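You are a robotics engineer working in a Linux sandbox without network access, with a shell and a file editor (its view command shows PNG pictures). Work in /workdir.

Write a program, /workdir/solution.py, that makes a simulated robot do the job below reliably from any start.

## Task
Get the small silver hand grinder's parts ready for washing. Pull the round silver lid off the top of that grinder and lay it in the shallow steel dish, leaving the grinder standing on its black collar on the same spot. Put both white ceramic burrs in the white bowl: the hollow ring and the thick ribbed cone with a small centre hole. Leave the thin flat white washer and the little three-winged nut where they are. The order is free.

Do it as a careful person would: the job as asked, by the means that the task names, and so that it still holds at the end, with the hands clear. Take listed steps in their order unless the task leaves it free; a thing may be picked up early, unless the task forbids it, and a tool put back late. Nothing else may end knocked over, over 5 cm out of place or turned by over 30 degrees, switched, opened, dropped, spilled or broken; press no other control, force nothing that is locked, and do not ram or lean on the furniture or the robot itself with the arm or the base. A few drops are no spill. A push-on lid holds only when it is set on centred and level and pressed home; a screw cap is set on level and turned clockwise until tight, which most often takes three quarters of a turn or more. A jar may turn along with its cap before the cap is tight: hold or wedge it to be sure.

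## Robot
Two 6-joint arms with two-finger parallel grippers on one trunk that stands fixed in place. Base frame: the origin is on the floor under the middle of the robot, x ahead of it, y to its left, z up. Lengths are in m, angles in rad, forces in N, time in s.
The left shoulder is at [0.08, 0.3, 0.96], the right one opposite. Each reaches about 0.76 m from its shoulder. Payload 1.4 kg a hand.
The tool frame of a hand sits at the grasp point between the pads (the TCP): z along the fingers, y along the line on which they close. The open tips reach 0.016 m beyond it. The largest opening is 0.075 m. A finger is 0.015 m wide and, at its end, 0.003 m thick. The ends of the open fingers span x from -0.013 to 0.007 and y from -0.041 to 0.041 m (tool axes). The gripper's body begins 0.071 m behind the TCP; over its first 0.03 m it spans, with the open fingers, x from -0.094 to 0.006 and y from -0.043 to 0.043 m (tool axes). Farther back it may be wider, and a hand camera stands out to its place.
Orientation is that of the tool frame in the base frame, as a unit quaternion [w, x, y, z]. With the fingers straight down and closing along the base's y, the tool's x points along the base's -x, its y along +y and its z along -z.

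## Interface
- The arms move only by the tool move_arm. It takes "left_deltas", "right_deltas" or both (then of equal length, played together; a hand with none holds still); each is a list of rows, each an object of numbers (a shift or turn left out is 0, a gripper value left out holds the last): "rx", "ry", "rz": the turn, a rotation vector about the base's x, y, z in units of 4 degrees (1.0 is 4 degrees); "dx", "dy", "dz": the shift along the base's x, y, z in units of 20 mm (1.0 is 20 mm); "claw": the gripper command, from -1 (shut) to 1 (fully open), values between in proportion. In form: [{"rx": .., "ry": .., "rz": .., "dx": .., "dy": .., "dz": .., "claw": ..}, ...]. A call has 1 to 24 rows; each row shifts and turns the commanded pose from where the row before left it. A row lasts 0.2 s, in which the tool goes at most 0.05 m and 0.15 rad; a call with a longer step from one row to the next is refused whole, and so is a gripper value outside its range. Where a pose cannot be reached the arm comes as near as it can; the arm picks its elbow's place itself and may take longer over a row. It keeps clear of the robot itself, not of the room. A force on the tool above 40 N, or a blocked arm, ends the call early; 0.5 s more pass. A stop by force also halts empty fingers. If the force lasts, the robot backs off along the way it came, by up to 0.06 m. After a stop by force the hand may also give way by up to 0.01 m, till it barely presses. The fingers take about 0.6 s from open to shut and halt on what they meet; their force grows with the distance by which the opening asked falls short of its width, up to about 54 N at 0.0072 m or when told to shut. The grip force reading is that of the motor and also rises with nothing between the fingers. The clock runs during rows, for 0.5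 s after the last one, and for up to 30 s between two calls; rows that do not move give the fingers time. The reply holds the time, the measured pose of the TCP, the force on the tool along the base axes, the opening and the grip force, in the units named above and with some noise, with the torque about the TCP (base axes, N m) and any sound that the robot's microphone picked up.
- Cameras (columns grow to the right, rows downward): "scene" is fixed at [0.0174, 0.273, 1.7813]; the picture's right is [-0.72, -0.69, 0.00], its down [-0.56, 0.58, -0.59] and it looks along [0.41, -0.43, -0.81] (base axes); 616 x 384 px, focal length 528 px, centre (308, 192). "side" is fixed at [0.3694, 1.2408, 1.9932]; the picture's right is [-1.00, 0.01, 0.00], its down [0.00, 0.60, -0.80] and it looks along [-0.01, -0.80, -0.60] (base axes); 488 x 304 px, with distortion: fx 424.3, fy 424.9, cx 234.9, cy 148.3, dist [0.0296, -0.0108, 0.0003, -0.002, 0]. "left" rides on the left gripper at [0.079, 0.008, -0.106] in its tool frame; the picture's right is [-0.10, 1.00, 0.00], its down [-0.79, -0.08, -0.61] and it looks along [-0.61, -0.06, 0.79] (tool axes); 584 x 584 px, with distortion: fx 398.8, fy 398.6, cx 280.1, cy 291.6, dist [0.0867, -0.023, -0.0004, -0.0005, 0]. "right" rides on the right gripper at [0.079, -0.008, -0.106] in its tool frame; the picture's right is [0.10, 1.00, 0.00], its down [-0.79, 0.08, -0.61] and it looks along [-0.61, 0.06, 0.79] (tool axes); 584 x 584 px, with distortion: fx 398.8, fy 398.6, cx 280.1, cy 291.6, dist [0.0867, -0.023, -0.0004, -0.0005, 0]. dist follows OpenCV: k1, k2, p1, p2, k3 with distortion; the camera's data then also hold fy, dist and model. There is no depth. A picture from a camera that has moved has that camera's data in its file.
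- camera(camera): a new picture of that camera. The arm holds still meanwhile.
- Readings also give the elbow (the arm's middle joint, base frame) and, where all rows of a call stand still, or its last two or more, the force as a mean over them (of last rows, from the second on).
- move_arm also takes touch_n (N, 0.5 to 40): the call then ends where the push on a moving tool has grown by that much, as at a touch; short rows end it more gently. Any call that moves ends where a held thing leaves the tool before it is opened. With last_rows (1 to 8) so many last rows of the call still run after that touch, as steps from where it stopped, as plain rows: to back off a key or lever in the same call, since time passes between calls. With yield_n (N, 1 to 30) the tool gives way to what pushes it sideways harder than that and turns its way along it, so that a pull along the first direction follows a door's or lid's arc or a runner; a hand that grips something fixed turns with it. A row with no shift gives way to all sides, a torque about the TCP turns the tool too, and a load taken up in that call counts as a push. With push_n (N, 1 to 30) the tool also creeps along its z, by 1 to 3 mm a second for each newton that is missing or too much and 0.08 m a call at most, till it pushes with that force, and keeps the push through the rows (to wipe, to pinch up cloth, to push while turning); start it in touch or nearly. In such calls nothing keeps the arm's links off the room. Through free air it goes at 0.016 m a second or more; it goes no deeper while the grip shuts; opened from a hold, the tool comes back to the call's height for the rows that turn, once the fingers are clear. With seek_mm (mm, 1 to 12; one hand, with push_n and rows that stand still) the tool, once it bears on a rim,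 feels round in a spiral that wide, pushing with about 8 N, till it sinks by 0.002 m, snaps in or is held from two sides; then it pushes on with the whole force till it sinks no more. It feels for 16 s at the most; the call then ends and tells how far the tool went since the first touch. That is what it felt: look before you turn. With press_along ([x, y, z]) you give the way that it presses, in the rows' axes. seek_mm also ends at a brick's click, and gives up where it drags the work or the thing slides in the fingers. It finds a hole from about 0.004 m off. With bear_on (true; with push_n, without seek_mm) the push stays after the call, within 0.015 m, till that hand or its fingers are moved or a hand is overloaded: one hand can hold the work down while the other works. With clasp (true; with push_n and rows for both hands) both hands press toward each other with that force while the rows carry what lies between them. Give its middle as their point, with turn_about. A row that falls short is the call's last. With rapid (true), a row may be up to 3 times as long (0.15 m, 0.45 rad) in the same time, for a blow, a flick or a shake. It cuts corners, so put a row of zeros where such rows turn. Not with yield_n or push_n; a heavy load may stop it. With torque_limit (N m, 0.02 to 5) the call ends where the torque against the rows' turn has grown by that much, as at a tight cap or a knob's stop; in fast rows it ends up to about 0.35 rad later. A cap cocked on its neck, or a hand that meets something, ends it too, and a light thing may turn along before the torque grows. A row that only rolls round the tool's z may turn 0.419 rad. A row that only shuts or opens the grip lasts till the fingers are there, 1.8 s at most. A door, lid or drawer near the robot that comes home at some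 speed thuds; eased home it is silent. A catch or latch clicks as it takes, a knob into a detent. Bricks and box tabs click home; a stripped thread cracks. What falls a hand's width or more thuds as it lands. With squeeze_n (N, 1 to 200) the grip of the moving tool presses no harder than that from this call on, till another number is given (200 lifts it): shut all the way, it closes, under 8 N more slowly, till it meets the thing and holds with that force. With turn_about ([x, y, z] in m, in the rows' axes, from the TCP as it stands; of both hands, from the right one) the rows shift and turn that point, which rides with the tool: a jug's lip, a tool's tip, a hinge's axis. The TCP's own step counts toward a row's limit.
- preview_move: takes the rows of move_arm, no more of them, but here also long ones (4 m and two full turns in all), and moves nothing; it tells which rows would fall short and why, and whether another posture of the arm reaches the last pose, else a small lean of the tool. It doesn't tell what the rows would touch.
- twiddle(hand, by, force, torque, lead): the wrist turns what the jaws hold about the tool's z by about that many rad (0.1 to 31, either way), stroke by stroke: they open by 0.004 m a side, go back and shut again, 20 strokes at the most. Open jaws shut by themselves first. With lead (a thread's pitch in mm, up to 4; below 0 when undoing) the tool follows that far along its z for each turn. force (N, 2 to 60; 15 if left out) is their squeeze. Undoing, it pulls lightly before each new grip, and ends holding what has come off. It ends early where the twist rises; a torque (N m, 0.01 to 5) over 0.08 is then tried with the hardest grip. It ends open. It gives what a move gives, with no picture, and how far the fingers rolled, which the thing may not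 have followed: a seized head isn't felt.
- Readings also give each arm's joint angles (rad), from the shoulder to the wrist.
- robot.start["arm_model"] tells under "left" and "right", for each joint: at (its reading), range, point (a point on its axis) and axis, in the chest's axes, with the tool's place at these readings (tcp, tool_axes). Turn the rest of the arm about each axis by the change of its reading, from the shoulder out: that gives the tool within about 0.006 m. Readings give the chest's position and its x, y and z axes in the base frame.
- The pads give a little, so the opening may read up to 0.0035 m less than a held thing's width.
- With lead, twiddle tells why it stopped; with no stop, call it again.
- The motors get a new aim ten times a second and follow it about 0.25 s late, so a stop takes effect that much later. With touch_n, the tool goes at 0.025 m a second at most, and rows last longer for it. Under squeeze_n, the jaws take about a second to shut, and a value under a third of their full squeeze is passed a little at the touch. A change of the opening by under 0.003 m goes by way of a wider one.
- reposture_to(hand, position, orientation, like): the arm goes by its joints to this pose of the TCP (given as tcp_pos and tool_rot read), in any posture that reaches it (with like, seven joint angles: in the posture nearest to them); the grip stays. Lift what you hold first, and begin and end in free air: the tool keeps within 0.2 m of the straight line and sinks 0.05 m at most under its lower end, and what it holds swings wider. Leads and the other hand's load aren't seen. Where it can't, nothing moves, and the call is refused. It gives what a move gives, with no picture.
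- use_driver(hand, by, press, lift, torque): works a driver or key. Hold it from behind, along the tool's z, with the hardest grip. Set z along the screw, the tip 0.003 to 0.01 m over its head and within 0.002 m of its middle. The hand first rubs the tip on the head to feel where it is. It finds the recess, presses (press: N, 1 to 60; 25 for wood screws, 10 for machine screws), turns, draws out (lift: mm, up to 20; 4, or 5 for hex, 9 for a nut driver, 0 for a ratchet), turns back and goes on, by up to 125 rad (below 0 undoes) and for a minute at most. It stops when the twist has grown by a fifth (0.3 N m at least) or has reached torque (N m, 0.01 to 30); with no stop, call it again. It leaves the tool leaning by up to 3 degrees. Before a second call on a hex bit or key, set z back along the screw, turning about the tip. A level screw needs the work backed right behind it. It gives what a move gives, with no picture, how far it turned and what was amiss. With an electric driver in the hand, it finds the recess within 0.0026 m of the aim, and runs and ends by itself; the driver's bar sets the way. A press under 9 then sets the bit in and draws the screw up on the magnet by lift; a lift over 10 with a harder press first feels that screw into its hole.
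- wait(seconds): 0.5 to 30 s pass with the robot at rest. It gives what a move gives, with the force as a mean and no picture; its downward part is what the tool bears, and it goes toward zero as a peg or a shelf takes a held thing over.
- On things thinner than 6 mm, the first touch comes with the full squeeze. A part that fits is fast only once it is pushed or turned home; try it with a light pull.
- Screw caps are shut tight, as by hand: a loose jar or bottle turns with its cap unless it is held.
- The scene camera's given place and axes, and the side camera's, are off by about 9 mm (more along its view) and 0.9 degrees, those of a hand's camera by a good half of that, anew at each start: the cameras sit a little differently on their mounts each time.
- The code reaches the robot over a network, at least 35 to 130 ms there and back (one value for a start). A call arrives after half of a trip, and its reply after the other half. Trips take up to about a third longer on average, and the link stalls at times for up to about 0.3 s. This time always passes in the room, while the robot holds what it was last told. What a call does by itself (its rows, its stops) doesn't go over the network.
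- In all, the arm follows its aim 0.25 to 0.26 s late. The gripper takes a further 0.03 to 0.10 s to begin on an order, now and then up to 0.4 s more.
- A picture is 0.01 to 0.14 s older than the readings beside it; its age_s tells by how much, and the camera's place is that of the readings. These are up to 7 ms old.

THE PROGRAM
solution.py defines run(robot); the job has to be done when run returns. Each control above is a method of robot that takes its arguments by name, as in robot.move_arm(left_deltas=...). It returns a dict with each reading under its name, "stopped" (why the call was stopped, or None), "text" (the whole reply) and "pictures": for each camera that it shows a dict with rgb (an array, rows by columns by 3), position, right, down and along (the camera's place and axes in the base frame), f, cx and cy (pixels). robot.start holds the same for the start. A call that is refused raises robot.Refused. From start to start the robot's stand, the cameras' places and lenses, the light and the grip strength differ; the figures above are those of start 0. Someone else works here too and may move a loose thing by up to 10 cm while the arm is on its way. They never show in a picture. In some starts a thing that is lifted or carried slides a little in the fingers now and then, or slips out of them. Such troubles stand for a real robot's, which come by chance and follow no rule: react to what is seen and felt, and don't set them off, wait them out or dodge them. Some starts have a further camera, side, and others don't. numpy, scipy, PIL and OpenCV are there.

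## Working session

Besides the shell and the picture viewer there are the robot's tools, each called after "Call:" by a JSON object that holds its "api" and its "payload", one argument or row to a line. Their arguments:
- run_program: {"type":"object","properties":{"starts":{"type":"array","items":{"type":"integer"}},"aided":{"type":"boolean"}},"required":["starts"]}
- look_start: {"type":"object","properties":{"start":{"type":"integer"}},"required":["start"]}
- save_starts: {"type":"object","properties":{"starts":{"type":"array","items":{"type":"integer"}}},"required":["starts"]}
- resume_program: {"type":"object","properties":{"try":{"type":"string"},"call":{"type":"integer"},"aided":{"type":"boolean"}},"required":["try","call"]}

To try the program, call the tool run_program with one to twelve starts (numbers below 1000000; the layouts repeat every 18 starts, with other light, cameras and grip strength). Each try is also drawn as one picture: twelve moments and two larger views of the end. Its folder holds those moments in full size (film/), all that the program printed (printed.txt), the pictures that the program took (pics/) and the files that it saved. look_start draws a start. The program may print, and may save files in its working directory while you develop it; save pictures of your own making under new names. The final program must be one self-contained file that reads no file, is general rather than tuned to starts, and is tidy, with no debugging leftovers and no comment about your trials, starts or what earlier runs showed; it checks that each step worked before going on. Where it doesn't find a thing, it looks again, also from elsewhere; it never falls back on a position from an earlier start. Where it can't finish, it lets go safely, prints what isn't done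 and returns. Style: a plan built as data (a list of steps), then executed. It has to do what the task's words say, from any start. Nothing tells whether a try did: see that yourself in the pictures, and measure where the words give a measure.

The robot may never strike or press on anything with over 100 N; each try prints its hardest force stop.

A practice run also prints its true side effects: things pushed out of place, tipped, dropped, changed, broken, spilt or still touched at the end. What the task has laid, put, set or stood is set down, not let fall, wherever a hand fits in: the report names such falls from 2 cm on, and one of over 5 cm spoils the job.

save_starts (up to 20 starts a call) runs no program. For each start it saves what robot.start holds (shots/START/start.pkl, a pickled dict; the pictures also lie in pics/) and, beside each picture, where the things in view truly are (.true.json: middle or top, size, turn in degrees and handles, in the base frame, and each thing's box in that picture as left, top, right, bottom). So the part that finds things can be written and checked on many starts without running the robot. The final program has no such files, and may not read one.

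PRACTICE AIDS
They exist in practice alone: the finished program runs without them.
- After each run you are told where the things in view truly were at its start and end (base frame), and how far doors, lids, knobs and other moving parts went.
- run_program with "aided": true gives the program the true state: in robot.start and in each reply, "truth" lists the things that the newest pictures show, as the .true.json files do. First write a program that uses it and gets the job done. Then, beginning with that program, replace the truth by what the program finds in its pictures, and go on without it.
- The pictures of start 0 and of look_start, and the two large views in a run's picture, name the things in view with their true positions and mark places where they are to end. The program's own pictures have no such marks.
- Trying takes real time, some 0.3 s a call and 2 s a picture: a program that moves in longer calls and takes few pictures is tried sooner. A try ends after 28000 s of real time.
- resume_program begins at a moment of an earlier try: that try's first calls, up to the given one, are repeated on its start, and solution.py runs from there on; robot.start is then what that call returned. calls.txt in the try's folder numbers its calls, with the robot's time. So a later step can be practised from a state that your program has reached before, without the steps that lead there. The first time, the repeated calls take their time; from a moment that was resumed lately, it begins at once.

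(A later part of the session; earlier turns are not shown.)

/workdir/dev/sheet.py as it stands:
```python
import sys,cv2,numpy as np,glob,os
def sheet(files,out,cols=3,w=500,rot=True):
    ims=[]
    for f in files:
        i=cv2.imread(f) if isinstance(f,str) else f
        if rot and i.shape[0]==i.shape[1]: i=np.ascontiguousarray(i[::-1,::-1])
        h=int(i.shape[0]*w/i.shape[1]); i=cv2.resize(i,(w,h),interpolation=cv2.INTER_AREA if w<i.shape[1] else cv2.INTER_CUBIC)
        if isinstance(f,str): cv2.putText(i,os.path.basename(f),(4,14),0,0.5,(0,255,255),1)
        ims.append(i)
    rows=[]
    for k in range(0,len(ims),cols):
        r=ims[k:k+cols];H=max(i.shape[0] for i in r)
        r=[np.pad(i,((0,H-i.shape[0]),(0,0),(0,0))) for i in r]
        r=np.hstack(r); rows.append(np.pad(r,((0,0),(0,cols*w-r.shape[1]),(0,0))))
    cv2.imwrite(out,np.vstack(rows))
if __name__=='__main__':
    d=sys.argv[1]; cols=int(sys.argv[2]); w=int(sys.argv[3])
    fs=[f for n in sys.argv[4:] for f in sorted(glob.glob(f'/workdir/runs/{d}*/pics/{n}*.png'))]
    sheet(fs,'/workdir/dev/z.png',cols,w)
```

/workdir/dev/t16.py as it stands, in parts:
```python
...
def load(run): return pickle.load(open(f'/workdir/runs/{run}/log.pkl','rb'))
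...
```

```bash
cd /workdir/runs; ls | tail -8; cd 023_start0*; ls; grep -v "   move\|travel" trace.txt | cut -c1-170 | head -150
```

```text
022_start1
022_start12
022_start14
022_start15
022_start16
022_start17
023_start0
023_start16
calls.txt
film
film.png
log.pkl
notes.pkl
pics
printed.txt
snap_0.pkl
snap_107.pkl
snap_118.pkl
snap_14.pkl
snap_163.pkl
snap_168.pkl
snap_175.pkl
snap_292.pkl
snap_30.pkl
snap_341.pkl
snap_347.pkl
snap_350.pkl
snap_353.pkl
snap_358.pkl
snap_361.pkl
snap_364.pkl
snap_367.pkl
snap_58.pkl
snap_78.pkl
solution.py
trace.txt
  0 STEP find the things T0
  5   calibrated 0.9861111111111112
 11   calibrated 0.9930555555555556
 14 look r 4.7 3.5 -6.6 -1.1 2.5 -3.3 | cone 0.87/3 (2 7) ring 0.89/1* (1 6) dish 0.79/2 (5 6) bowl 0.73/1 (2 5) grin 0.74/0 (4 7) wash 0.67/30 t15
 14 look r 8.5 1.4 -2.9 -1.9 2.0 -3.2 | dish 0.89/1 (5 6) ring 0.88/1 (1 6) cone 0.85/0 (2 7) cup 0.80/5* (7 5) grin 0.46/0 (4 7) bowl 0.46/4 (2 5) t19
 14 STEP put the ring burr in the bowl T15
 14   goal ring [0.499 0.137 0.921] yaw -20 pitch 22
 17 look l -1.6 -1.2 5.1 -2.4 -4.4 0.7 | ring 0.89/0 (1 6) cone 0.74/0 (2 7) wash 0.79/1* (3 10) grin 0.55/0 (3 7) bowl 0.35/2 (2 5) t22
 18   settle 0 [-0.9  0.1 -2.2]
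 19 look l -0.8 -0.9 4.2 -2.5 -4.5 0.5 | wash 0.81/0 (2 10) ring 0.75/1 (1 6) t25
 21   settle 0 [-0.5  0.2  0.5]
 23   grasp ring 0.0372
 25   goal bowl [0.431 0.036 0.939] yaw -35 pitch 18
 25 DROPPED ring at [0.4382, 0.1016, 1.0049]
 26 Trouble: the ring has slipped from the left hand.
 30 look l -1.0 -3.2 7.9 -2.1 -5.3 0.1 | cone 0.87/1 (2 6) dish 0.73/1 (4 5) bowl 0.72/0 (2 5) wash 0.68/0 (3 8) grin 0.34/0 (3 6) t28
 30 STEP put the ring burr in the bowl T64
 32 look l -2.5 -7.1 3.8 -3.4 -3.8 0.6 | grin 0.86/3 (3 7) cone 0.85/1 (1 7) dish 0.83/3 (5 6) bowl 0.61/0 (2 5) t30
 32    contains ring [0.35, 0.25, 0.19, 0.16]
 35 look l -2.3 -2.8 8.4 -2.1 -5.0 0.5 | cone 0.87/2 (1 8) bowl 0.81/2 (2 6) dish 0.81/3 (6 6) wash 0.66/0 (1 12) t31
 38 look l -2.9 -8.8 1.6 -3.5 -3.9 0.8 | cone 0.91/2 (1 8) ring 0.92/1* (1 6) bowl 0.70/1 (1 5) wash 0.69/1 (4 10) t34
 39   goal ring [0.467 0.136 0.92 ] yaw -76 pitch 28
 42 look l -2.7 -1.0 3.1 -2.5 -5.3 0.9 | ring 0.91/1 (0 6) grin 0.73/1 (3 7) bowl 0.71/0 (1 5) cone 0.56/1 (1 7) wash 0.57/4 (0 10) t38
 43   settle 0 [-1.3 -2.3  1.6]
 44 look l -2.2 -2.7 4.0 -2.5 -5.3 0.9 | ring 0.84/0 (0 5) wash 0.72/1 (0 11) bowl 0.66/1 (1 5) grin 0.63/2 (3 7) t40
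 49   settle 3 [ 0.3  0.1 -0.8]
 51   grasp ring 0.0372
 53   goal bowl [0.43  0.036 0.938] yaw -36 pitch 22
 53 DROPPED ring at [0.4123, 0.0523, 1.0188]
 54 Trouble: the ring has slipped from the left hand.
 58 look l -4.1 -3.5 8.2 -1.9 -5.3 0.5 | cone 0.89/1 (1 7) bowl 0.75/0 (1 5) dish 0.74/1 (5 5) wash 0.69/1 (3 10) t43
 58 STEP put the cone burr in the bowl T122
 58   goal cone [0.54  0.061 0.92 ] yaw -75 pitch 40
 61 look l -2.1 -0.9 21.6 -3.5 -9.2 0.8 | cone 0.92/4 (0 7) wash 0.76/1 (-0 10) bowl 0.68/1 (1 5) dish 0.76/2 (4 5) grin 0.73/16 (3 7) t45
 63   settle 1 [0.9 1.1 0.2]
 64 look l -6.9 3.6 7.7 -1.8 -8.3 1.0 | cone 0.91/30 (-0 8) grin 0.62/8 (2 8) t47
 69   settle 3 [ 1.6 -0.2 -0.8]
 71   grasp cone 0.0267
 73   goal bowl [0.434 0.033 0.931] yaw -35 pitch 26
 73 DROPPED cone at [0.4571, 0.0894, 1.0228]
 74 Trouble: the cone has slipped from the left hand.
 78 look l -6.8 -1.9 9.2 -1.9 -5.6 0.4 | bowl 0.78/2 (1 5) dish 0.76/0 (5 5) wash 0.68/3 (6 9) t50
 78 STEP put the cone burr in the bowl T162
 80 look l -3.7 -5.9 3.4 -3.3 -4.1 0.7 | grin 0.89/3 (3 8) dish 0.84/4 (5 5) bowl 0.61/0 (1 6) t51
 80    contains cone [0.21, 0.15, 0.15, 0.09]
 83 look l -3.5 -2.9 6.8 -2.4 -5.1 0.5 | bowl 0.78/1 (1 6) dish 0.79/2 (5 5) wash 0.70/1 (1 11) t53
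 86 look l -3.4 -8.5 3.1 -3.5 -4.1 0.3 | cone 0.90/1* (1 6) bowl 0.69/1 (1 5) wash 0.67/1 (6 8) t55
 87   REACH ['left hand out of reach, approached as far as the arm can: row 5 (row 5: joint 4 at its end (1 is at the shoulder); short by 0.008 m and 0.017 rad)']
 87   goal cone [0.43  0.125 0.92 ] yaw -86 pitch 28
 88   REACH ['left hand out of reach, approached as far as the arm can: row 9 (row 9: joint 4 at its end (1 is at the shoulder); short by 0.013 m and 0.087 rad)']
 90 look l -1.1 -4.1 -0.3 -2.5 -5.5 0.5 | cone 0.93/1 (1 5) bowl 0.82/0 (1 5) t58
 91   settle 0 [ 0.1 -0.2  0.5]
 92 look l -0.8 -5.0 2.3 -2.7 -5.3 0.4 | cone 0.93/1 (1 5) bowl 0.56/0 (1 5) cup 0.52/11 (9 4) t60
 94   settle 0 [ 0.4 -0.9  0.9]
 96   grasp cone 0.0267
 98   goal bowl [0.431 0.035 0.93 ] yaw -35 pitch 18
 98 Trouble: the rows must be a list of 1 to 24 entries.
101    slid cone 0.79 1.0
101 look l 0.1 -9.4 4.0 -3.5 -4.3 0.2 | bowl 0.76/1 (1 5) wash 0.62/1 (2 8) t62
107 look l -9.1 -6.6 9.5 -1.3 -5.5 0.5 | grin 0.77/3 (-3 3) wash 0.75/1 bowl 0.75/2 (-5 1) dish 0.72/1 (-0 1) cone 0.48/4 (-9 2) t64
107 STEP hold the grinder T222
107   pull plan 61 [ 0.487 -0.097  0.9  ] yaws -75 -95 [80. 55.] reach 0.028 slack [54. 32.] 32 room [24. 25.] 24 inland 0.163 5
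107   goal grinder [ 0.524 -0.057  0.958] yaw -75 pitch 65
109 look l -15.5 -3.1 18.6 -2.2 -5.7 0.6 | grin 0.87/1 (-3 3) bowl 0.40/1 (-5 1) t71
109   pull plan 65 [ 0.497 -0.087  0.9  ] yaws -75 -90 [80. 55.] reach 0.027 slack [51. 35.] 35 room [24. 22.] 22 inland 0.174 4
111   settle 1 [2.5 1.5 0.3]
112 look l -15.6 -0.8 18.7 -2.2 -5.1 -0.7 | grin 0.92/0 (-3 3) cup 0.78/4 (4 -1) dish 0.81/1* (4 27) t77
116   settle 2 [ 0.5  1.3 -0.1]
117 look l -14.1 -1.4 16.0 -2.3 -4.7 -0.3 | grin 0.91/2 (-4 3) cup 0.79/4 (3 -0) dish 0.77/7 (2 20) t78
118   grasp grinder 0.0465
118   home error [ 0.3 -1.  -0.1 -0.  -0.   0. ] lead [-101.  -181.4   -7.    11.    36.7   50.1]
118 STEP pull the lid off T255
123   settle 4 [-0.9 -0.9 -2.8]
124 look l -13.9 -2.1 15.9 -2.7 -5.1 -0.1 | dish 0.82/4 (6 21) cup 0.48/2 (3 0) t79
124    held 0.86 1 in hand [ 0.1  1.8 -0.3  0.6  0.1 -1.4] foot [-1.7  1.3  5.6] tilt [ 1.9  -0.13] ([0.53, -0.07, 0.965], 2)
125   settle 0 [0.5 1.8 1. ]
126 look l -13.9 1.8 15.6 -2.3 -5.0 -0.0 | cup 0.94/3 (4 -1) dish 0.74/9 (7 19) t81
126    held 0.86 1 in hand [ 0.1  1.8 -0.2  0.6  0.1 -1.4] foot [-26.  -23.   10.4] tilt [-1.08  7.45] ([0.498, -0.09, 0.971], 7)
127    held 0.86 1 in hand [ 0.1  1.8 -0.2  0.6  0.  -1.4] foot [-26.  -23.   10.5] tilt [-1.08  7.47] ([0.498, -0.09, 0.971], 7)
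127    lid edge [1. 1. 1. 1. 1. 1. 1. 1. 1. 1.]
127    pull room 11.6
127   goal grinder [ 0.5   -0.093  1.022] yaw 80 pitch 55
130 look r 0.3 5.2 -10.4 -1.9 5.3 0.1 | wash 0.87/2 (-4 12) bowl 0.53/2 (-4 1) grin 0.57/7 (1 0) t85
130    pull room 11.0
132   settle 1 [ 1.   1.4 -2. ]
133 look r 2.2 4.3 -12.1 -1.5 5.3 0.2 | wash 0.83/1 (-5 16) grin 0.73/11 (1 2) bowl 0.48/5 (-4 -0) t87
135   settle 0 [-0.   1.1 -0.4]
137   grasp lid 0.0456
139   pull 0.3 [-0.5 -0.2  0.2 -0.1 -0.  -0.2] [-0.4 -0.1  0.5 -0.2  0.2  0. ] [-4.7 -0.8 -2.6] [ 1.9 -2.5 -0.5] 0.0456 False
141   pull 1.6 [-0.2 -1.2  1.8 -0.5 -0.5 -0.6] [-0.6 -0.6  3.5 -0.4  1.  -0.3] [-4.8 -1.  -2.6] [ 1.9 -1.4 -0.3] 0.0456 False
143   pull 1.9 [-0.2 -1.7  2.6 -0.6 -0.4 -0.7] [-0.4 -0.9  4.6 -0.7  1.  -0.4] [-6.6 -1.4 -5.5] [ 3.1 -0.9 -0.7] 0.0456 False
145   pull 2.5 [-0.7 -2.6  3.  -0.5 -0.5 -0.6] [-0.5 -1.5  5.5 -0.8  0.8 -0.2] [-9.8 -0.2 -8.1] [-0.8 -0.3 -0.9] 0.0456 False
147   pull 3.4 [-1.2 -3.   3.3 -0.3 -0.2 -0.3] [-0.4 -2.3  6.8 -0.9  0.8 -0.3] [-1.3  0.3 -3. ] [-0.3 -0.7 -1.5] 0.0456 False
149   pull 2.7 [-2.4 -3.4  4.9 -0.2  0.1 -0.4] [ 0.2 -3.4  7.8 -0.5  0.7 -0.3] [-0.4  1.2 -5.1] [ 2.8 -0.4 -1.5] 0.0456 False
151   pull 3.5 [-0.2 -3.4  7.7 -0.4 -0.4  0.1] [ 1.  -3.9 11.5 -0.2  0.3 -0.3] [ 0.4  1.2 -5.3] [ 2.6 -1.  -0.2] 0.0456 False
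153   pull 4.3 [-0.1 -4.4 11.7 -0.7 -0.8 -0.3] [ 0.3 -4.  16.2 -0.2  0.3 -0.1] [-2.1 -0.4 -6.5] [-1.4  0.7 -0.6] 0.0456 False
155   pull 4.6 [ 1.4 -6.  21.6 -1.1 -1.6 -0.2] [ 0.1 -5.5 26.4 -0.4 -0.3 -0.1] [-3.3  0.  -6.8] [-1.9  0.7  0.6] 0.0456 False
157   pull 4.0 [ 0.8 -5.5 25.8 -0.3 -0.4  0.1] [ 0.9 -5.8 30.  -0.1 -0.1 -0.3] [-1.9  0.4 -5.6] [-4.   1.8  1.9] 0.0456 False
159   pull 46.6 [-2.6 -0.6  8.4  2.4  2.8  1.4] [ 1.1  0.8 54.4  1.7 -2.2  0.9] [-1.6  0.1 -2.2] [-4.6  1.2 -0.3] 0.0456 False
163    held 0.80 1 in hand [ 0.2  2.  -0.4  0.5  0.3 -1.2] foot [-25.7 -18.7   4.7] tilt [-1.32  4.98] ([0.498, -0.088, 0.965], 5)
163    lid edge [0.  0.  0.  0.  1.  0.  0.  0.  0.4 0. ]
163 STEP lay the lid in the dish T314
163   goal dish [ 0.465 -0.173  0.924] yaw 17 pitch 54
163 DROPPED lid at [0.4461, -0.1669, 1.0572]
164 Trouble: the lid has slipped from the right hand.
168 look r 8.1 10.7 -10.0 -1.2 3.6 -1.5 | dish 0.90/1 (7 11) wash 0.60/2 (-3 17) bowl 0.63/11 (-4 -0) t90
168 STEP bring the grinder back T323
169   settle 0 [2.2 0.3 2. ]
170 look l -12.6 -2.1 15.5 -3.0 -5.5 0.0 | cup 0.83/1* (18 21) dish 0.42/3 (7 12) t92
170    held 0.81 1 in hand [ 0.2  2.  -0.4  0.5  0.4 -1.1] foot [-21.5 -26.2  11. ] tilt [2.18 3.26] ([0.506, -0.094, 0.97], 4)
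174   settle 3 [-0.8  1.5 -2.7]
175 look l -13.5 -4.6 14.3 -3.7 -5.4 0.7 | dish 0.82/2 (9 13) cup 0.50/6 (16 21) t93
175    held 0.82 1 in hand [ 0.2  2.  -0.4  0.5  0.3 -1.2] foot [-0.3 -1.2  4.9] tilt [0.91 0.34] ([0.529, -0.071, 0.966], 2)
175 STEP stand the grinder on its spot T335
176    backdrop [-0.3 -0.3 -0.5 -0.3  0.4 -0.4] lead [ 3.7 -0.6 23.5 -2.3 -2.8  0.3]
176    held 0.82 1 in hand [ 0.2  2.  -0.4  0.5  0.3 -1.2] foot [-2.1  1.8  5.8] tilt [ 1.94 -0.78] ([0.529, -0.071, 0.966], 2)
185   level 7 [ 0.2 -0.4  2.4 -0.2 -0.3  0.1]
188    backdrop [ 0.4  1.9  0.5 -0.3  0.2 -0.1] lead [ 1.5  0.2  0.9 -1.3 -2.   1.5]
188    held 0.85 1 in hand [ 3.6  2.8 -3.   0.2  3.1 -0.5] foot [-1.3  7.   0.4] tilt [ 0.2  -4.15] ([0.529, -0.07, 0.961], 4)
194   level 5 [ 0.3 -0.1  0.8 -0.   0.1  0.1]
197    backdrop [-1.9  1.4  1.8  0.2 -0.1 -0.2] lead [-0.4  1.9  2.  -4.1  0.8  0.2]
197    held 0.88 1 in hand [ 3.5  2.7 -2.9  0.3  2.9 -0.6] foot [ 0.7 -1.3  0.1] tilt [-1.97 -1.17] ([0.53, -0.074, 0.961], 2)
204   level 6 [ 1.1 -0.3  1.5  0.2 -0.4 -0.3]
207    backdrop [-1.8 -0.2  1.6  0.3 -0.2 -0.1] lead [-0.7  2.8  1.6 -3.1  1.8 -0.1]
207    held 0.82 1 in hand [ 3.5  2.7 -2.9  0.3  2.9 -0.6] foot [ 3.6 -4.5 -0.3] tilt [-2.   -0.34] ([0.532, -0.075, 0.961], 2)
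216   level 7 [ 0.7 -0.6  1.8 -0.1 -0.  -0.3]
219    backdrop [-2.2  0.8  1.8  0.4 -0.2 -0.1] lead [-0.3  2.5  1.8 -4.3  1.7 -0.1]
219    held 0.87 1 in hand [ 3.5  2.8 -2.9  0.3  2.9 -0.6] foot [ 3.8 -2.1 -0.1] tilt [-2.74 -0.48] ([0.532, -0.074, 0.961], 2)
223   level 3 [ 0.5 -0.6  1.4 -0.2 -0.2  0.2]
226    backdrop [-2.4  1.4  1.6  0.3 -0.2 -0.1] lead [ 0.6  2.7  1.4 -3.8  1.7 -0.2]
226    held 0.87 1 in hand [ 3.5  2.8 -2.9  0.3  2.9 -0.6] foot [ 1.2 -2.4 -0.1] tilt [-1.76 -0.16] ([0.53, -0.074, 0.961], 1)
232   level 5 [ 1.2 -0.1  1.2 -0.  -0.4  0. ]
235    backdrop [-2.1  0.7  1.8  0.4 -0.2 -0.1] lead [-0.2  2.9  1.7 -3.8  2.  -0.3]
235    held 0.88 1 in hand [ 3.5  2.8 -2.9  0.2  2.9 -0.5] foot [ 3.8 -3.3 -0.2] tilt [-2.44 -0.37] ([0.532, -0.074, 0.961], 2)
244   level 7 [ 0.6 -1.   1.6 -0.4 -0.3 -0.2]
247    backdrop [-2.1  0.7  1.5  0.4 -0.3 -0.1] lead [-0.   2.6  1.6 -3.8  2.1 -0.3]
247    held 0.87 1 in hand [ 3.5  2.8 -2.8  0.2  2.9 -0.5] foot [ 2.4 -3.4 -0.3] tilt [-2.32  0.05] ([0.531, -0.074, 0.961], 2)
251   level 3 [ 0.9  0.   1.2 -0.  -0.3  0.1]
254    backdrop [-2.3  1.   1.9  0.4 -0.2 -0.2] lead [-0.3  3.   1.9 -3.9  1.9 -0.2]
254    held 0.87 1 in hand [ 3.5  2.8 -2.8  0.2  2.9 -0.5] foot [ 2.8 -2.4 -0.2] tilt [-2.19 -0.18] ([0.532, -0.073, 0.961], 2)
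258   level 3 [ 0.9 -0.3  1.4 -0.3 -0.2  0.2]
261    backdrop [-2.5  1.1  1.9  0.4 -0.3 -0.1] lead [-0.5  3.1  1.8 -3.9  2.6 -0.4]
261    held 0.88 1 in hand [ 3.5  2.8 -2.9  0.2  2.9 -0.5] foot [ 3.7 -3.1 -0.3] tilt [-2.57  0.1 ] ([0.532, -0.074, 0.961], 2)
270   level 7 [ 0.2 -0.6  1.7 -0.1 -0.1 -0.3]
273    backdrop [-2.4  0.5  1.7  0.4 -0.3 -0.1] lead [ 0.6  3.2  1.6 -3.3  2.6 -0.6]
273    held 0.87 1 in hand [ 3.6  2.8 -3.   0.2  3.  -0.5] foot [ 2.  -3.7 -0.4] tilt [-2.05  0.31] ([0.531, -0.074, 0.961], 2)
278   level 4 [ 1.  -0.2  1.5 -0.1 -0.2 -0.2]
281    backdrop [-2.   0.7  1.7  0.4 -0.3 -0.1] lead [ 0.2  2.9  1.9 -3.4  2.2 -0.4]
281    held 0.87 1 in hand [ 3.6  2.8 -3.   0.2  3.  -0.5] foot [ 2.9 -2.7 -0.3] tilt [-2.01 -0.09] ([0.532, -0.073, 0.961], 2)
285   level 3 [ 0.1  1.   1.5  0.1 -0.1  0.2]
```

```bash
cd /workdir/runs; python3 - <<'E'
import pickle,glob
log=pickle.load(open('023_start16/log.pkl','rb'))
n=0
for i,(name,kw,r) in enumerate(log):
    if r.get('stopped'):
        print(i,name,r['stopped']); 
        if n<3: print(r['text'][:900]); print('--')
        n+=1
for i,(name,kw,r) in enumerate(log):
    if 'reach' in r.get('text',''):
        print(i, r['text'][:900]); print(list(r.keys())); break
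E
grep -v "   move\|travel" 023_start16/trace.txt | cut -c1-150 | head -60
```

```text
43 move_arm dropped
time_s: 82.8
left_tcp_pos: [0.4663, 0.0785, 1.0387]
left_tool_rot: [0.195, 0.243, 0.95, -0.041]
left_wrist_force: [1.2, -1.0, 0.2]
left_mean force: [3.37, -1.8, 1.48]
left_moment: [0.04, -0.02, 0.0]
left_gripper_width: 0.0
left_gripper_force: 43.8
left_joint angles: [0.506, 0.661, 0.0, 0.705, 1.377, 1.59, 0.002]
left_elbow: [0.2192, 0.2119, 1.168]
right_tcp_pos: [0.361, -0.2304, 1.1236]
right_tool_rot: [0.243, -0.25, 0.935, 0.06]
right_wrist_force: [0.0, 0.5, 0.5]
right_mean force: [1.07, 0.21, 0.23]
right_moment: [0.05, 0.03, -0.01]
right_gripper_width: 0.075
right_gripper_force: 0.1
right_joint angles: [0.188, -0.005, 0.0, 1.267, 1.395, 1.419, -0.297]
right_elbow: [0.0778, -0.2958, 1.2241]
left joints allow a turn about the tool's z of: [2.094, -2.094]
chest position: [0.0001, -0.0, 0.9599]
chest axes: [[1.0, 0.0, 0.0], [0.0, 1.0, 0.0], [0.0, 0.0, 1.0]]
heard: thud
--
350 move_arm dropped
time_s: 613.4
left_tcp_pos: [0.5127, 0.0844, 1.0414]
left_tool_rot: [0.352, 0.453, 0.798, -0.184]
left_wrist_force: [0.4, 0.3, -1.4]
left_mean force: [1.38, -0.11, 0.09]
left_moment: [-0.01, -0.03, -0.03]
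left_gripper_width: 0.0002
left_gripper_force: 0.0
left_joint angles: [0.335, 0.428, 0.0, 1.208, 0.806, 1.105, -0.525]
left_elbow: [0.1821, 0.257, 1.2]
right_tcp_pos: [0.3646, -0.2242, 1.129]
right_tool_rot: [0.243, -0.245, 0.936, 0.074]
right_wrist_force: [0.9, -0.6, -0.6]
right_mean force: [0.26, -0.02, 0.17]
right_moment: [-0.04, -0.06, 0.02]
right_gripper_width: 0.075
right_gripper_force: 0.1
right_joint angles: [0.19, 0.028, 0.0, 1.208, 1.421, 1.396, -0.279]
right_elbow: [0.0869, -0.295, 1.2241]
left joints allow a turn about the tool's z of: [1.571, -2.618]
chest position: [0.0001, -0.0, 0.9599]
chest axes: [[1.0, 0.0, 0.0], [0.0, 1.0, 0.0], [0.0, 0.0, 1.0]]
heard: thud
--
510 move_arm stopped in row 3 (left hand): the force on the tool passed its limit at 40 N (the readings are from after the stop); the commanded pose is now the measured one
time_s: 885.7
left_tcp_pos: [0.5217, -0.0973, 0.9888]
left_tool_rot: [0.371, 0.655, 0.541, -0.375]
left_wrist_force: [0.9, 0.5, -1.3]
left_moment: [0.0, 0.04, 0.02]
left_gripper_width: 0.046
left_gripper_force: 56.1
left_joint angles: [0.518, 1.093, 0.0, 0.407, 0.955, 0.613, -0.874]
left_elbow: [0.2809, 0.1741, 1.082]
right_tcp_pos: [0.5085, -0.1066, 1.0349]
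right_tool_rot: [0.372, -0.491, 0.729, 0.298]
right_wrist_force: [0.4, 0.5, -1.2]
right_moment: [0.06, -0.05, 0.02]
right_gripper_width: 0.0456
right_gripper_force: 54.2
right_joint angles: [0.194, 0.433, 0.0, 1.288, 0.789, 0.744, -0.707]
right_elbow: [0.188, -0.2748, 1.1999]
right joints allow a turn about the tool's z of: [2.793, -1.222]
chest position: [0.0001, -0.0, 0.9599]
chest axes: [[1.0, 0.0, 0.0], [0.0, 1.0, 0.0], [0.0, 0.0, 1.0]]
stops so far: 1, the hardest at 40 N
stopped in row 3 (left hand): the force on the tool passe
--
822 move_arm dropped
81 time_s: 164.6
left_tcp_pos: [0.4648, 0.1682, 1.0661]
left_tool_rot: [0.257, 0.422, 0.782, -0.38]
left_wrist_force: [-3.6, -3.2, -4.3]
left_moment: [-0.05, -0.42, 0.0]
left_gripper_width: 0.0481
left_gripper_force: 0.0
left_joint angles: [0.042, 0.569, 0.0, 0.901, 1.477, 0.632, -0.848]
left_elbow: [0.2219, 0.2929, 1.1821]
left hand out of reach, approached as far as the arm can: row 6 (row 6: joint 4 at its end (1 is at the shoulder); short by 0.027 m and 0.105 rad)
right_tcp_pos: [0.3609, -0.2303, 1.1248]
right_tool_rot: [0.246, -0.251, 0.934, 0.06]
right_wrist_force: [0.7, 0.1, -0.6]
right_moment: [0.0, 0.05, -0.07]
right_gripper_width: 0.075
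right_gripper_force: 0.1
right_joint angles: [0.188, -0.009, 0.0, 1.265, 1.393, 1.419, -0.298]
right_elbow: [0.0782, -0.297, 1.2241]
left joints allow a turn about the tool's z of: [1.222, -0.349]
chest position: [0.0001, -0.0, 0.9599]
chest axes: 
['stopped', 'text', 'time_s', 'left_tcp_pos', 'left_tool_rot', 'left_wrist_force', 'left_moment', 'left_gripper_width', 'left_gripper_force', 'left_joint angles', 'left_elbow', 'left hand out of reach, approached as far as the arm can', 'right_tcp_pos', 'right_tool_rot', 'right_wrist_force', 'right_moment', 'right_gripper_width', 'right_gripper_force', 'right_joint angles', 'right_elbow', "left joints allow a turn about the tool's z of", 'chest position', 'chest axes', 'truth', 'pictures']
  0 STEP find the things T0
  5   calibrated 0.9930555555555556
 11   calibrated 0.9930555555555556
 14 look r -0.1 0.5 -3.7 -2.4 0.7 1.1 | dish 0.77/1 (-0 -1) cone 0.86/1 (1 -1) ring 0.89/0* (1 -1) bowl 0.75/1 (-0 -1) grin 0.68/0 (-0 -1) wash 0.57/2
 14 look r 0.6 -1.1 -5.2 -1.8 0.7 1.4 | dish 0.91/0 (-1 0) ring 0.80/0 (0 -1) cone 0.79/2 (0 -1) cup 0.73/2* (-3 0) bowl 0.44/1 (-1 -1) t20
 14 STEP put the ring burr in the bowl T14
 14   goal ring [0.549 0.13  0.92 ] yaw -19 pitch 22
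 17 look l 1.4 3.4 -8.5 1.6 3.7 -1.2 | ring 0.86/1 (0 -2) cone 0.74/0 (-0 -2) wash 0.84/1* (-0 -2) bowl 0.48/2 (-1 -1) t24
 18   settle 0 [-0.3  0.5 -2.5]
 19 look l 0.9 2.8 -9.0 1.7 3.7 -1.1 | ring 0.86/0 (0 -2) wash 0.80/1 (-1 -1) bowl 0.35/1 (-1 -1) t25
 25   BLOCKED
 26   settle 5 [-2.6 -1.1 -4.6]
 27   goal ring [0.549 0.129 0.92 ] yaw -25 pitch 22
 29 look l 0.8 0.9 -9.3 1.6 3.8 -1.6 | ring 0.88/1 (0 -3) wash 0.83/1 (-1 -3) cone 0.75/0 (-0 -3) bowl 0.50/2 (-1 -1) t27
 30   settle 0 [-2.  -1.  -2.8]
 31 look l 1.8 2.3 -9.2 1.5 3.7 -1.8 | ring 0.87/1 (1 -3) wash 0.80/1 (-2 -5) bowl 0.36/1 (-1 -1) t29
 38   settle 5 [-0.9 -0.1  0.8]
 40   grasp ring 0.0374
 42   goal bowl [0.478 0.03  0.939] yaw -33 pitch 18
 42 DROPPED ring at [0.4663, 0.0785, 1.0387]
 43 Trouble: the ring has slipped from the left hand.
 47 look l 2.3 0.9 -5.9 1.1 3.4 -2.0 | cone 0.88/0 (0 -4) bowl 0.76/1 (-0 -2) dish 0.73/1 (-4 -2) wash 0.66/1 grin 0.58/0 (-2 -3) cup 0.56/0 (-7 -1) t
 47 STEP put the ring burr in the bowl T88
 49 look l 2.8 5.5 -11.2 2.7 3.1 -2.4 | cone 0.87/2 (1 -5) grin 0.88/1 (-3 -4) dish 0.80/3 (-5 -3) bowl 0.69/0 (-0 -2) t34
 49    contains ring [0.3, 0.26, 0.24, 0.21]
 52 look l 3.7 3.5 -6.5 1.1 3.3 -2.4 | cone 0.86/2 (1 -5) wash 0.73/1 dish 0.74/2 (-5 -3) bowl 0.66/3 (0 -2) grin 0.50/0 (-2 -5) t36
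 55 look l 4.1 7.1 -8.5 2.2 3.2 -2.2 | cone 0.85/1 (1 -6) ring 0.87/1* (1 -4) wash 0.74/0 (-0 -8) bowl 0.66/0 (-0 -3) t37
 56   goal ring [0.5   0.107 0.92 ] yaw -96 pitch 37
 59 look l -0.2 -2.3 -4.5 1.4 2.8 -1.7 | cone 0.93/1 (0 -5) ring 0.89/0 (1 -4) bowl 0.80/0 (-1 -3) t41
 60   settle 0 [ 0.6 -0.1  0.1]
 61 look l -0.7 -2.3 -6.9 1.2 2.8 -1.5 | cone 0.93/0 (-0 -5) ring 0.88/0 (1 -5) bowl 0.74/3 (-1 -3) cup 0.52/1 (-9 -3) t44
 63   settle 0 [-0.6 -2.3 -1.2]
 65   grasp ring 0.0374
 67   goal bowl [0.479 0.028 0.939] yaw -33 pitch 18
 67 Trouble: the rows must be a list of 1 to 24 entries.
 70    slid ring 0.71 0.9
 70 look l -0.7 -2.1 -9.5 2.9 3.6 -1.4 | wash 0.72/1 (-11 -7) t48
 77 look l 3.0 -6.9 -15.4 2.0 2.6 -1.6 | wash 0.82/1 grin 0.59/3 (-3 -5) t51
 77 STEP put the cone burr in the bowl T151
 77   goal cone [0.589 0.048 0.919] yaw -74 pitch 43
 80 look l 7.9 -8.3 5.0 4.6 2.5 -2.6 | grin 0.81/1 (-3 -5) cup 0.58/7 (-9 -2) t55
 81   REACH ['left hand out of reach, approached as far as the arm can: row 6 (row 6: joint 4 at its end (1 is at the shoulder); short by 0.027 m and 
 82   REACH ['left hand out of reach, approached as far as the arm can: row 4 (row 4: joint 4 at its end (1 is at the shoulder); short by 0.008 m and 
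 83   REACH ["left hand out of reach, approached as far as the arm can: row 1 (row 1: the arm can't take that pose from this posture; short by 0.0 m a
 84 look l -3.8 -10.6 -3.2 1.4 3.3 -2.1 | cone 0.93/2 (-5 -15) bowl 0.80/2 (-6 -12) dish 0.80/1 (-12 -12) grin 0.77/1 (-8 -14) ring 0.79/7 (-9 -6) cup
 85   REACH ['left hand out of reach, approached as far as the arm can: row 2 (row 2: joint 4 at its end (1 is at the shoulder); short by 0.026 m and 
 85   goal cone [0.584 0.039 0.92 ] yaw -75 pitch 43
 86   REACH ['left hand out of reach, approached as far as the arm can: row 1 (row 1: joint 4 at its end (1 is at the shoulder); short by 0.029 m and 
 88 look l -3.2 -10.7 -2.4 1.3 3.2 -2.2 | cup 0.90/0 (-15 -10) cone 0.89/0 (-5 -14) bowl 0.80/1 (-6 -12) ring 0.79/4 (-9 -6) dish 0.73/1 (-12 -12) gri
 89   REACH ['left hand out of reach, approached as far as the arm can: row 5 (row 5: joint 4 at its end (1 is at the shoulder); short by 0.008 m and 
100   settle 9 [-77.5 -78.1  64.6]
101   goal cone [0.584 0.04  0.92 ] yaw -75 pitch 43
102   REACH ['left hand out of reach, approached as far as the arm can: row 1 (row 1: joint 4 at its end (1 is at the shoulder); short by 0.012 m and 
103 look l -5.2 -9.7 -4.9 1.3 3.3 -2.0 | cone 0.86/0 (-7 -13) ring 0.86/4 (-9 -6) bowl 0.82/3 (-7 -11) dish 0.79/1 (-13 -11) cup 0.79/1 (-16 -10) grin
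104   REACH ['left hand out of reach, approached as far as the arm can: row 2 (row 2: joint 4 at its end (1 is at the shoulder); short by 0.01 m and 0
108   BLOCKED
109   settle 4 [-89.3 -67.1  61.1]
110   REACH ['left hand out of reach, approached as far as the arm can: row 1 (row 1: joint 4 at its end (1 is at the shoulder); short by 0.011 m and 
110   goal cone [0.582 0.04  0.92 ] yaw -75 pitch 43
111   REACH ['left hand out of reach, approached as far as the arm can: row 1 (row 1: joint 4 at its end (1 is at the shoulder); short by 0.029 m and 
```

```bash
cd /workdir/runs; python3 - <<'E'
import pickle,glob,os
seen={}
for d in sorted(glob.glob('0*')):
    p=d+'/calls.txt'
    if not os.path.exists(d+'/log.pkl'): continue
    if int(d[:3])<12: continue
    try: log=pickle.load(open(d+'/log.pkl','rb'))
    except Exception as e: continue
    for i,(name,kw,r) in enumerate(log):
        if r.get('stopped') and r['stopped']!='dropped': print(d,i,name,r['stopped'][:200])
        h=[l for l in r.get('text','').split('\n') if l.startswith('heard')]
        if h: seen.setdefault(h[0],[]).append((d[:3]+d[9:],i))
    del log
for k,v in seen.items(): print(k,len(v),v[:6])
E
```

```text
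012_start4 56 move_arm stopped in row 5 (left hand): the arm was blocked (hand on something outside); the commanded pose is now the measured one
020_start3 144 move_arm stopped in row 3 (right hand): the held thing left the tool; the commanded pose is now the measured one
022_start1 33 move_arm stopped in row 8 (left hand): the held thing left the tool; the commanded pose is now the measured one
023_start16 510 move_arm stopped in row 3 (left hand): the force on the tool passed its limit at 40 N (the readings are from after the stop); the commanded pose is now the measured one
heard: pop 15 [('0154', 121), ('0170', 103), ('0172', 99), ('0174', 116), ('0183', 98), ('0185', 116)]
heard: thud, thud 1 [('0221', 240)]
heard: thud 4 [('0230', 74), ('0230', 164), ('02316', 43), ('02316', 350)]
```

```bash
cd /workdir/runs; python3 - <<'E'
import pickle,numpy as np
np.set_printoptions(precision=1,suppress=True,linewidth=200)
log=pickle.load(open('023_start16/log.pkl','rb'))
for i in range(17,41):
    name,kw,r=log[i]
    if name=='move_arm':
        rows=kw['left_deltas']
        s=np.array([[x.get(k,0) for k in ('dx','dy','dz','rx','ry','rz')] for x in rows]).sum(0)*[20,20,20,4,4,4]
        print(i,len(rows),s,np.array(r['left_tcp_pos'])*1e3,r['left_wrist_force'],np.array(r['left_joint angles'])*1e3)
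    else: print(i,name)
E
grep -h "settle" 02[12]_*/trace.txt | awk '{print $3}' | sort | uniq -c
```

```text
17 camera
18 9 [ 15.7  -7.1 -60.9  -0.1  -0.7  -5.4] [538.9 129.8 949.6] [0.0, -0.4, 1.3] [ 337.  714.    0.  995.  986. 1536.  -75.]
19 camera
20 7 [  9.   -4.3 -20.2  -0.2  -0.3  -0.6] [547.2 125.7 927.9] [-2.8, 1.1, 0.9] [ 339.  763.    0.  998.  939. 1534.  -79.]
21 2 [ 0.4  0.1  1.2 -0.2 -0.3  0. ] [548.9 125.4 927.9] [0.9, -0.7, 1.3] [ 339.  763.    0. 1000.  930. 1534.  -82.]
22 2 [-0.9  0.4  1.2 -0.1 -0.1  0.2] [549.6 125.3 925.3] [6.2, -3.0, 2.2] [ 337.  759.    0. 1018.  909. 1532.  -80.]
23 2 [-1.5  0.5  3.3  0.1  0.1  0.1] [549.1 125.  925.4] [1.5, -1.4, 0.2] [ 339.  757.    0. 1019.  911. 1532.  -80.]
24 2 [-1.1  0.7  3.2  0.1  0.1  0.1] [549.  125.4 925.6] [3.5, -1.1, -0.5] [ 337.  757.    0. 1019.  913. 1532.  -80.]
25 2 [-1.   0.4  3.   0.1  0.1  0.1] [544.9 126.6 925.7] [-0.3, -0.1, -1.6] [ 337.  756.    0. 1018.  930. 1532.  -73.]
26 5 [  1.7  -1.1 -14.1  -0.    0.6  -0.4] [545.  126.  924.8] [3.8, -2.2, 3.2] [ 339.  756.    0. 1021.  927. 1532.  -75.]
27 9 [-20.8  12.9  80.1  -0.5  -1.5   0.3] [524.3 136.7 991. ] [-1.6, 0.3, -2.9] [ 332.  667.    0.  909. 1122. 1532.  -79.]
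28 2 [-0.3  0.4  3.3 -0.  -0.4 -0.2] [524.4 136.8 996.8] [-3.2, 0.0, -2.4] [ 332.  660.    0.  897. 1129. 1529.  -86.]
29 camera
30 8 [ 14.   -7.6 -58.6   0.8   1.5   0.7] [537.3 131.2 950.1] [3.5, -1.1, 2.1] [ 335.  705.    0. 1007.  984. 1534.  -75.]
31 camera
32 7 [ 11.1  -6.5 -19.6  -0.1  -0.6   0.3] [549.7 125.3 928.4] [3.0, -0.6, 1.4] [ 337.  759.    0. 1004.  923. 1534.  -68.]
33 2 [-1.8 -0.1  1.   0.3 -0.1  0.1] [548.3 125.3 925.4] [1.1, 0.5, 1.7] [ 340.  761.    0. 1012.  920. 1546.  -63.]
34 2 [-0.7 -0.1  3.4 -0.2 -0.2 -0.2] [548.2 125.2 925.9] [6.5, -1.8, 0.7] [ 340.  759.    0. 1014.  920. 1546.  -63.]
35 2 [-0.6  0.   3.  -0.1 -0.1 -0.2] [547.9 125.  925.9] [4.1, -1.3, -0.1] [ 342.  757.    0. 1014.  922. 1546.  -63.]
36 2 [-0.4  0.2  3.  -0.2 -0.2 -0.2] [545.6 126.1 927.8] [5.8, -2.4, 0.6] [ 340.  754.    0. 1014.  932. 1545.  -66.]
37 2 [ 1.5 -0.7  1.5 -0.2 -0.4  0. ] [546.6 125.5 930.4] [6.6, -2.3, 0.6] [ 342.  745.    0. 1019.  923. 1545.  -66.]
38 wait
39 camera
40 1 [0 0 0 0 0 0] [546.7 124.8 933.1] [6.9, -2.8, 2.4] [ 342.  738.    0. 1023.  920. 1543.  -66.]
     68 0
     23 1
     23 2
     11 3
      6 4
      1 5
      4 6
      2 7
      7 9
```

```bash
cd /workdir/runs; python3 - <<'E'
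import pickle,numpy as np
for run in ('023_start0','023_start16'):
    log=pickle.load(open(run+'/log.pkl','rb'))
    if run.endswith('16'):
        for i in (85,86,87): print(i,log[i][0],str(log[i][1])[:150])
    last={}
    cams=[]
    for i,(name,kw,r) in enumerate(log):
        if name=='camera':
            for t in r.get('truth',[]):
                for k in ('ring burr','cone burr','grinder lid'):
                    if t['name'].endswith(k) and abs(t.get('tilt',0))>20:
                        last.setdefault((k,t['tilt']//10*10,tuple(np.round(t['centre'],2))),[]).append(i)
    for k,v in last.items(): print(run,k,v[:14],len(v))
E
cat /workdir/dev/show.py; cat /workdir/dev/t23.py | head -50
```

```text
023_start0 ('ring burr', 180, (np.float64(0.39), np.float64(0.1), np.float64(0.91))) [58, 61, 64, 70, 78, 80, 83, 86, 90, 92, 95, 101, 107, 109] 49
023_start0 ('cone burr', 70, (np.float64(0.44), np.float64(0.15), np.float64(0.91))) [107, 109, 112, 117, 124, 126, 127, 130, 133, 136, 163, 168, 170, 175] 41
023_start0 ('ring burr', 180, (np.float64(0.4), np.float64(0.08), np.float64(0.91))) [341, 344, 355, 358] 4
85 move_arm {'left_deltas': [{'dx': -0.8984859354063734, 'dy': 0.9435054533610938, 'dz': 0.7254987684817471, 'rx': 1.2485284174807483, 'ry': 0.46143150919264403, 
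86 move_arm {'left_deltas': [{'dx': 1.389650223036193, 'dy': -0.7638332148539206, 'dz': -0.6425307476770059, 'rx': -0.8694774439155781, 'ry': 0.8383945383448896, 
87 move_arm {'left_deltas': [{'claw': 0.28}]}
023_start16 ('ring burr', 20, (np.float64(0.46), np.float64(0.17), np.float64(0.97))) [70] 1
023_start16 ('cone burr', 180, (np.float64(0.48), np.float64(0.08), np.float64(0.91))) [354, 356, 362, 366, 369, 375, 379, 386, 390, 391, 394, 396, 408, 410] 104
import sys,pickle
from p4_job import *
from sheet import sheet
def load(run):
    d=f'/workdir/runs/{run}/';return pickle.load(open(d+'log.pkl','rb')),{n['i']:n for n in pickle.load(open(d+'notes.pkl','rb'))}
def pic(log,notes,i,k=1):
    name,p=list(log[i][2]['pictures'].items())[0];v=View(p);im=cv2.resize(v.rgb[...,::-1],None,fx=k,fy=k).copy()
    for n,(foot,axis,cov,note) in notes.get(i,{'fits':{}})['fits'].items():
        P,T,sh=SHAPES[n].outline(foot,axis)
        for u in v.pixels(P)[sh]: cv2.circle(im,tuple(np.round((u+.5)*k-.5).astype(int)),2,(0,255,0),-1)
    if im.shape[0]==im.shape[1]: im=np.ascontiguousarray(im[::-1,::-1])
    cv2.putText(im,f'{i} {name}',(5,22),0,0.8,(0,255,255),2)
    return im
if __name__=='__main__':
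    cols,w=int(sys.argv[1]),int(sys.argv[2]);ims=[]
    for a in sys.argv[3:]:
        if 'start' in a: log,notes=load(a)
        else: ims.append(pic(log,notes,int(a)))
    sheet(ims,'z.png',cols,w,rot=False)
# pooled survey on logged rest views
from t21 import *
import glob
for run in [r.split('/')[-1] for r in sorted(glob.glob('/workdir/runs/01[78]*')+glob.glob('/workdir/runs/022*'))]:
    log,notes=load(run);idx=sorted(notes)[:4]
    rest,steep=(idx[2:4],idx[:2]) if run[:3]=='022' else (idx[:2],[])
    eyes={notes[i]['arm']:eye_of(notes[i]) for i in rest};W=World(list(eyes.values()));T={};t=time.time()
    for ii in (rest,steep):
        views={}
        for i in ii:
            n=notes[i];e=eyes[n['arm']];v=views[e]=View(log[i][2]['pictures'][n['arm']]);T.update(truth(log[i]))
            for part in both_fingers(FINGER,0.075)+[GRIPPER]: v.hide(e.from_tool(part))
            W.loosen(e.name,np.diag(np.repeat([0.004,1.5*DEG],3)))
        W.study(views,set(SHAPES)-{'lid'}-W.known)
    T.setdefault('washer',{'centre':np.array(T['cone']['centre'])+[0.135,-0.042,0]});T.setdefault('cup',{'centre':np.array(T['cone']['centre'])+[-0.125,-0.346,0]})
    print(run,' '.join(f"{n[:4]} "+('(%.0f %.0f)'%tuple((W[n][:2]-T[n]['centre'][:2])*1e3) if n in W.known else '--') for n in SHAPES if n!='lid'),'%.0f s'%(time.time()-t))
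```

```bash
cd /workdir/dev; python3 show.py 3 520 023_start0 80 83 86 341 344 023_start16 362; cat t21.py | head -30
```

```text
# in-hand fits
from t19 import *
from sheet import sheet
import glob
ims=[]
def eye_of(n):
    eye=Eye.__new__(Eye);eye.name=n['arm'];eye.told=n['told'];eye.mount=n['mount'];return eye
if __name__=='__main__':
  for run in sys.argv[2:]:
    log,notes=load(run);last=None;cnt=0
    for i,n in notes.items():
        if n['arm'] not in n['loads'] or n['loads'][n['arm']][0]!=sys.argv[1]: cnt=0;continue
        cnt+=1
        if cnt>2: continue
        name,pose=n['loads'][n['arm']];eye=eye_of(n);v=View(log[i][2]['pictures'][n['arm']])
        for part in both_fingers(FINGER,n['opening'])+[GRIPPER]: v.hide(eye.from_tool(part),1)
        mount=pose_of(*eye.mount);fits=[];t=time.time()
        for swing,slide in product((0,-12,12),(0,-4,-8,4)):
            g=np.linalg.inv(mount)@pose_of(0,turn([0,swing*DEG,0]))@pose@pose_of(UP*slide*MM,np.eye(3))
            fits.append(Sighting(v,SHAPES[name],g[:3,3],g[:3,2]))
        f=max(fits,key=Sighting.score)
        foot=eye.mount[0]+eye.mount[1]@f.foot;ax=eye.mount[1]@f.axis
        print(run,i,'%.2f (%.2f)'%(f.score(),fits[0].score()),'shift',np.round((foot-pose[:3,3])@pose[:3,:3]*1e3,1),'y %.1f'%(foot[1]*1e3),'swing',np.round(cross(pose[:3,2],ax)/DEG,1),'%.2f s'%(time.time()-t))
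        if cnt==1:
            P,T,sh=f.shape.outline(f.foot,f.axis);uv=v.pixels(P);m=uv[sh].mean(0).astype(int);h=int(f.size*1.5)+4;k=360/(2*h)
            pad=cv2.copyMakeBorder(v.rgb[...,::-1],100,100,100,100,0)
            im=cv2.resize(pad[m[1]-h+100:m[1]+h+100,m[0]-h+100:m[0]+h+100],(360,360),interpolation=cv2.INTER_CUBIC)
            for u,hit in zip(uv[f.in_sight()],f.hits[f.in_sight()]): cv2.circle(im,tuple(np.round((u-m+h+.5)*k-.5).astype(int)),2,(0,int(255*hit),int(255*(1-hit))),-1)
            ims.append(np.ascontiguousarray(im[::-1,::-1]))
  sheet(ims,f'z_{sys.argv[1]}.png',len(ims),360,rot=False)
```

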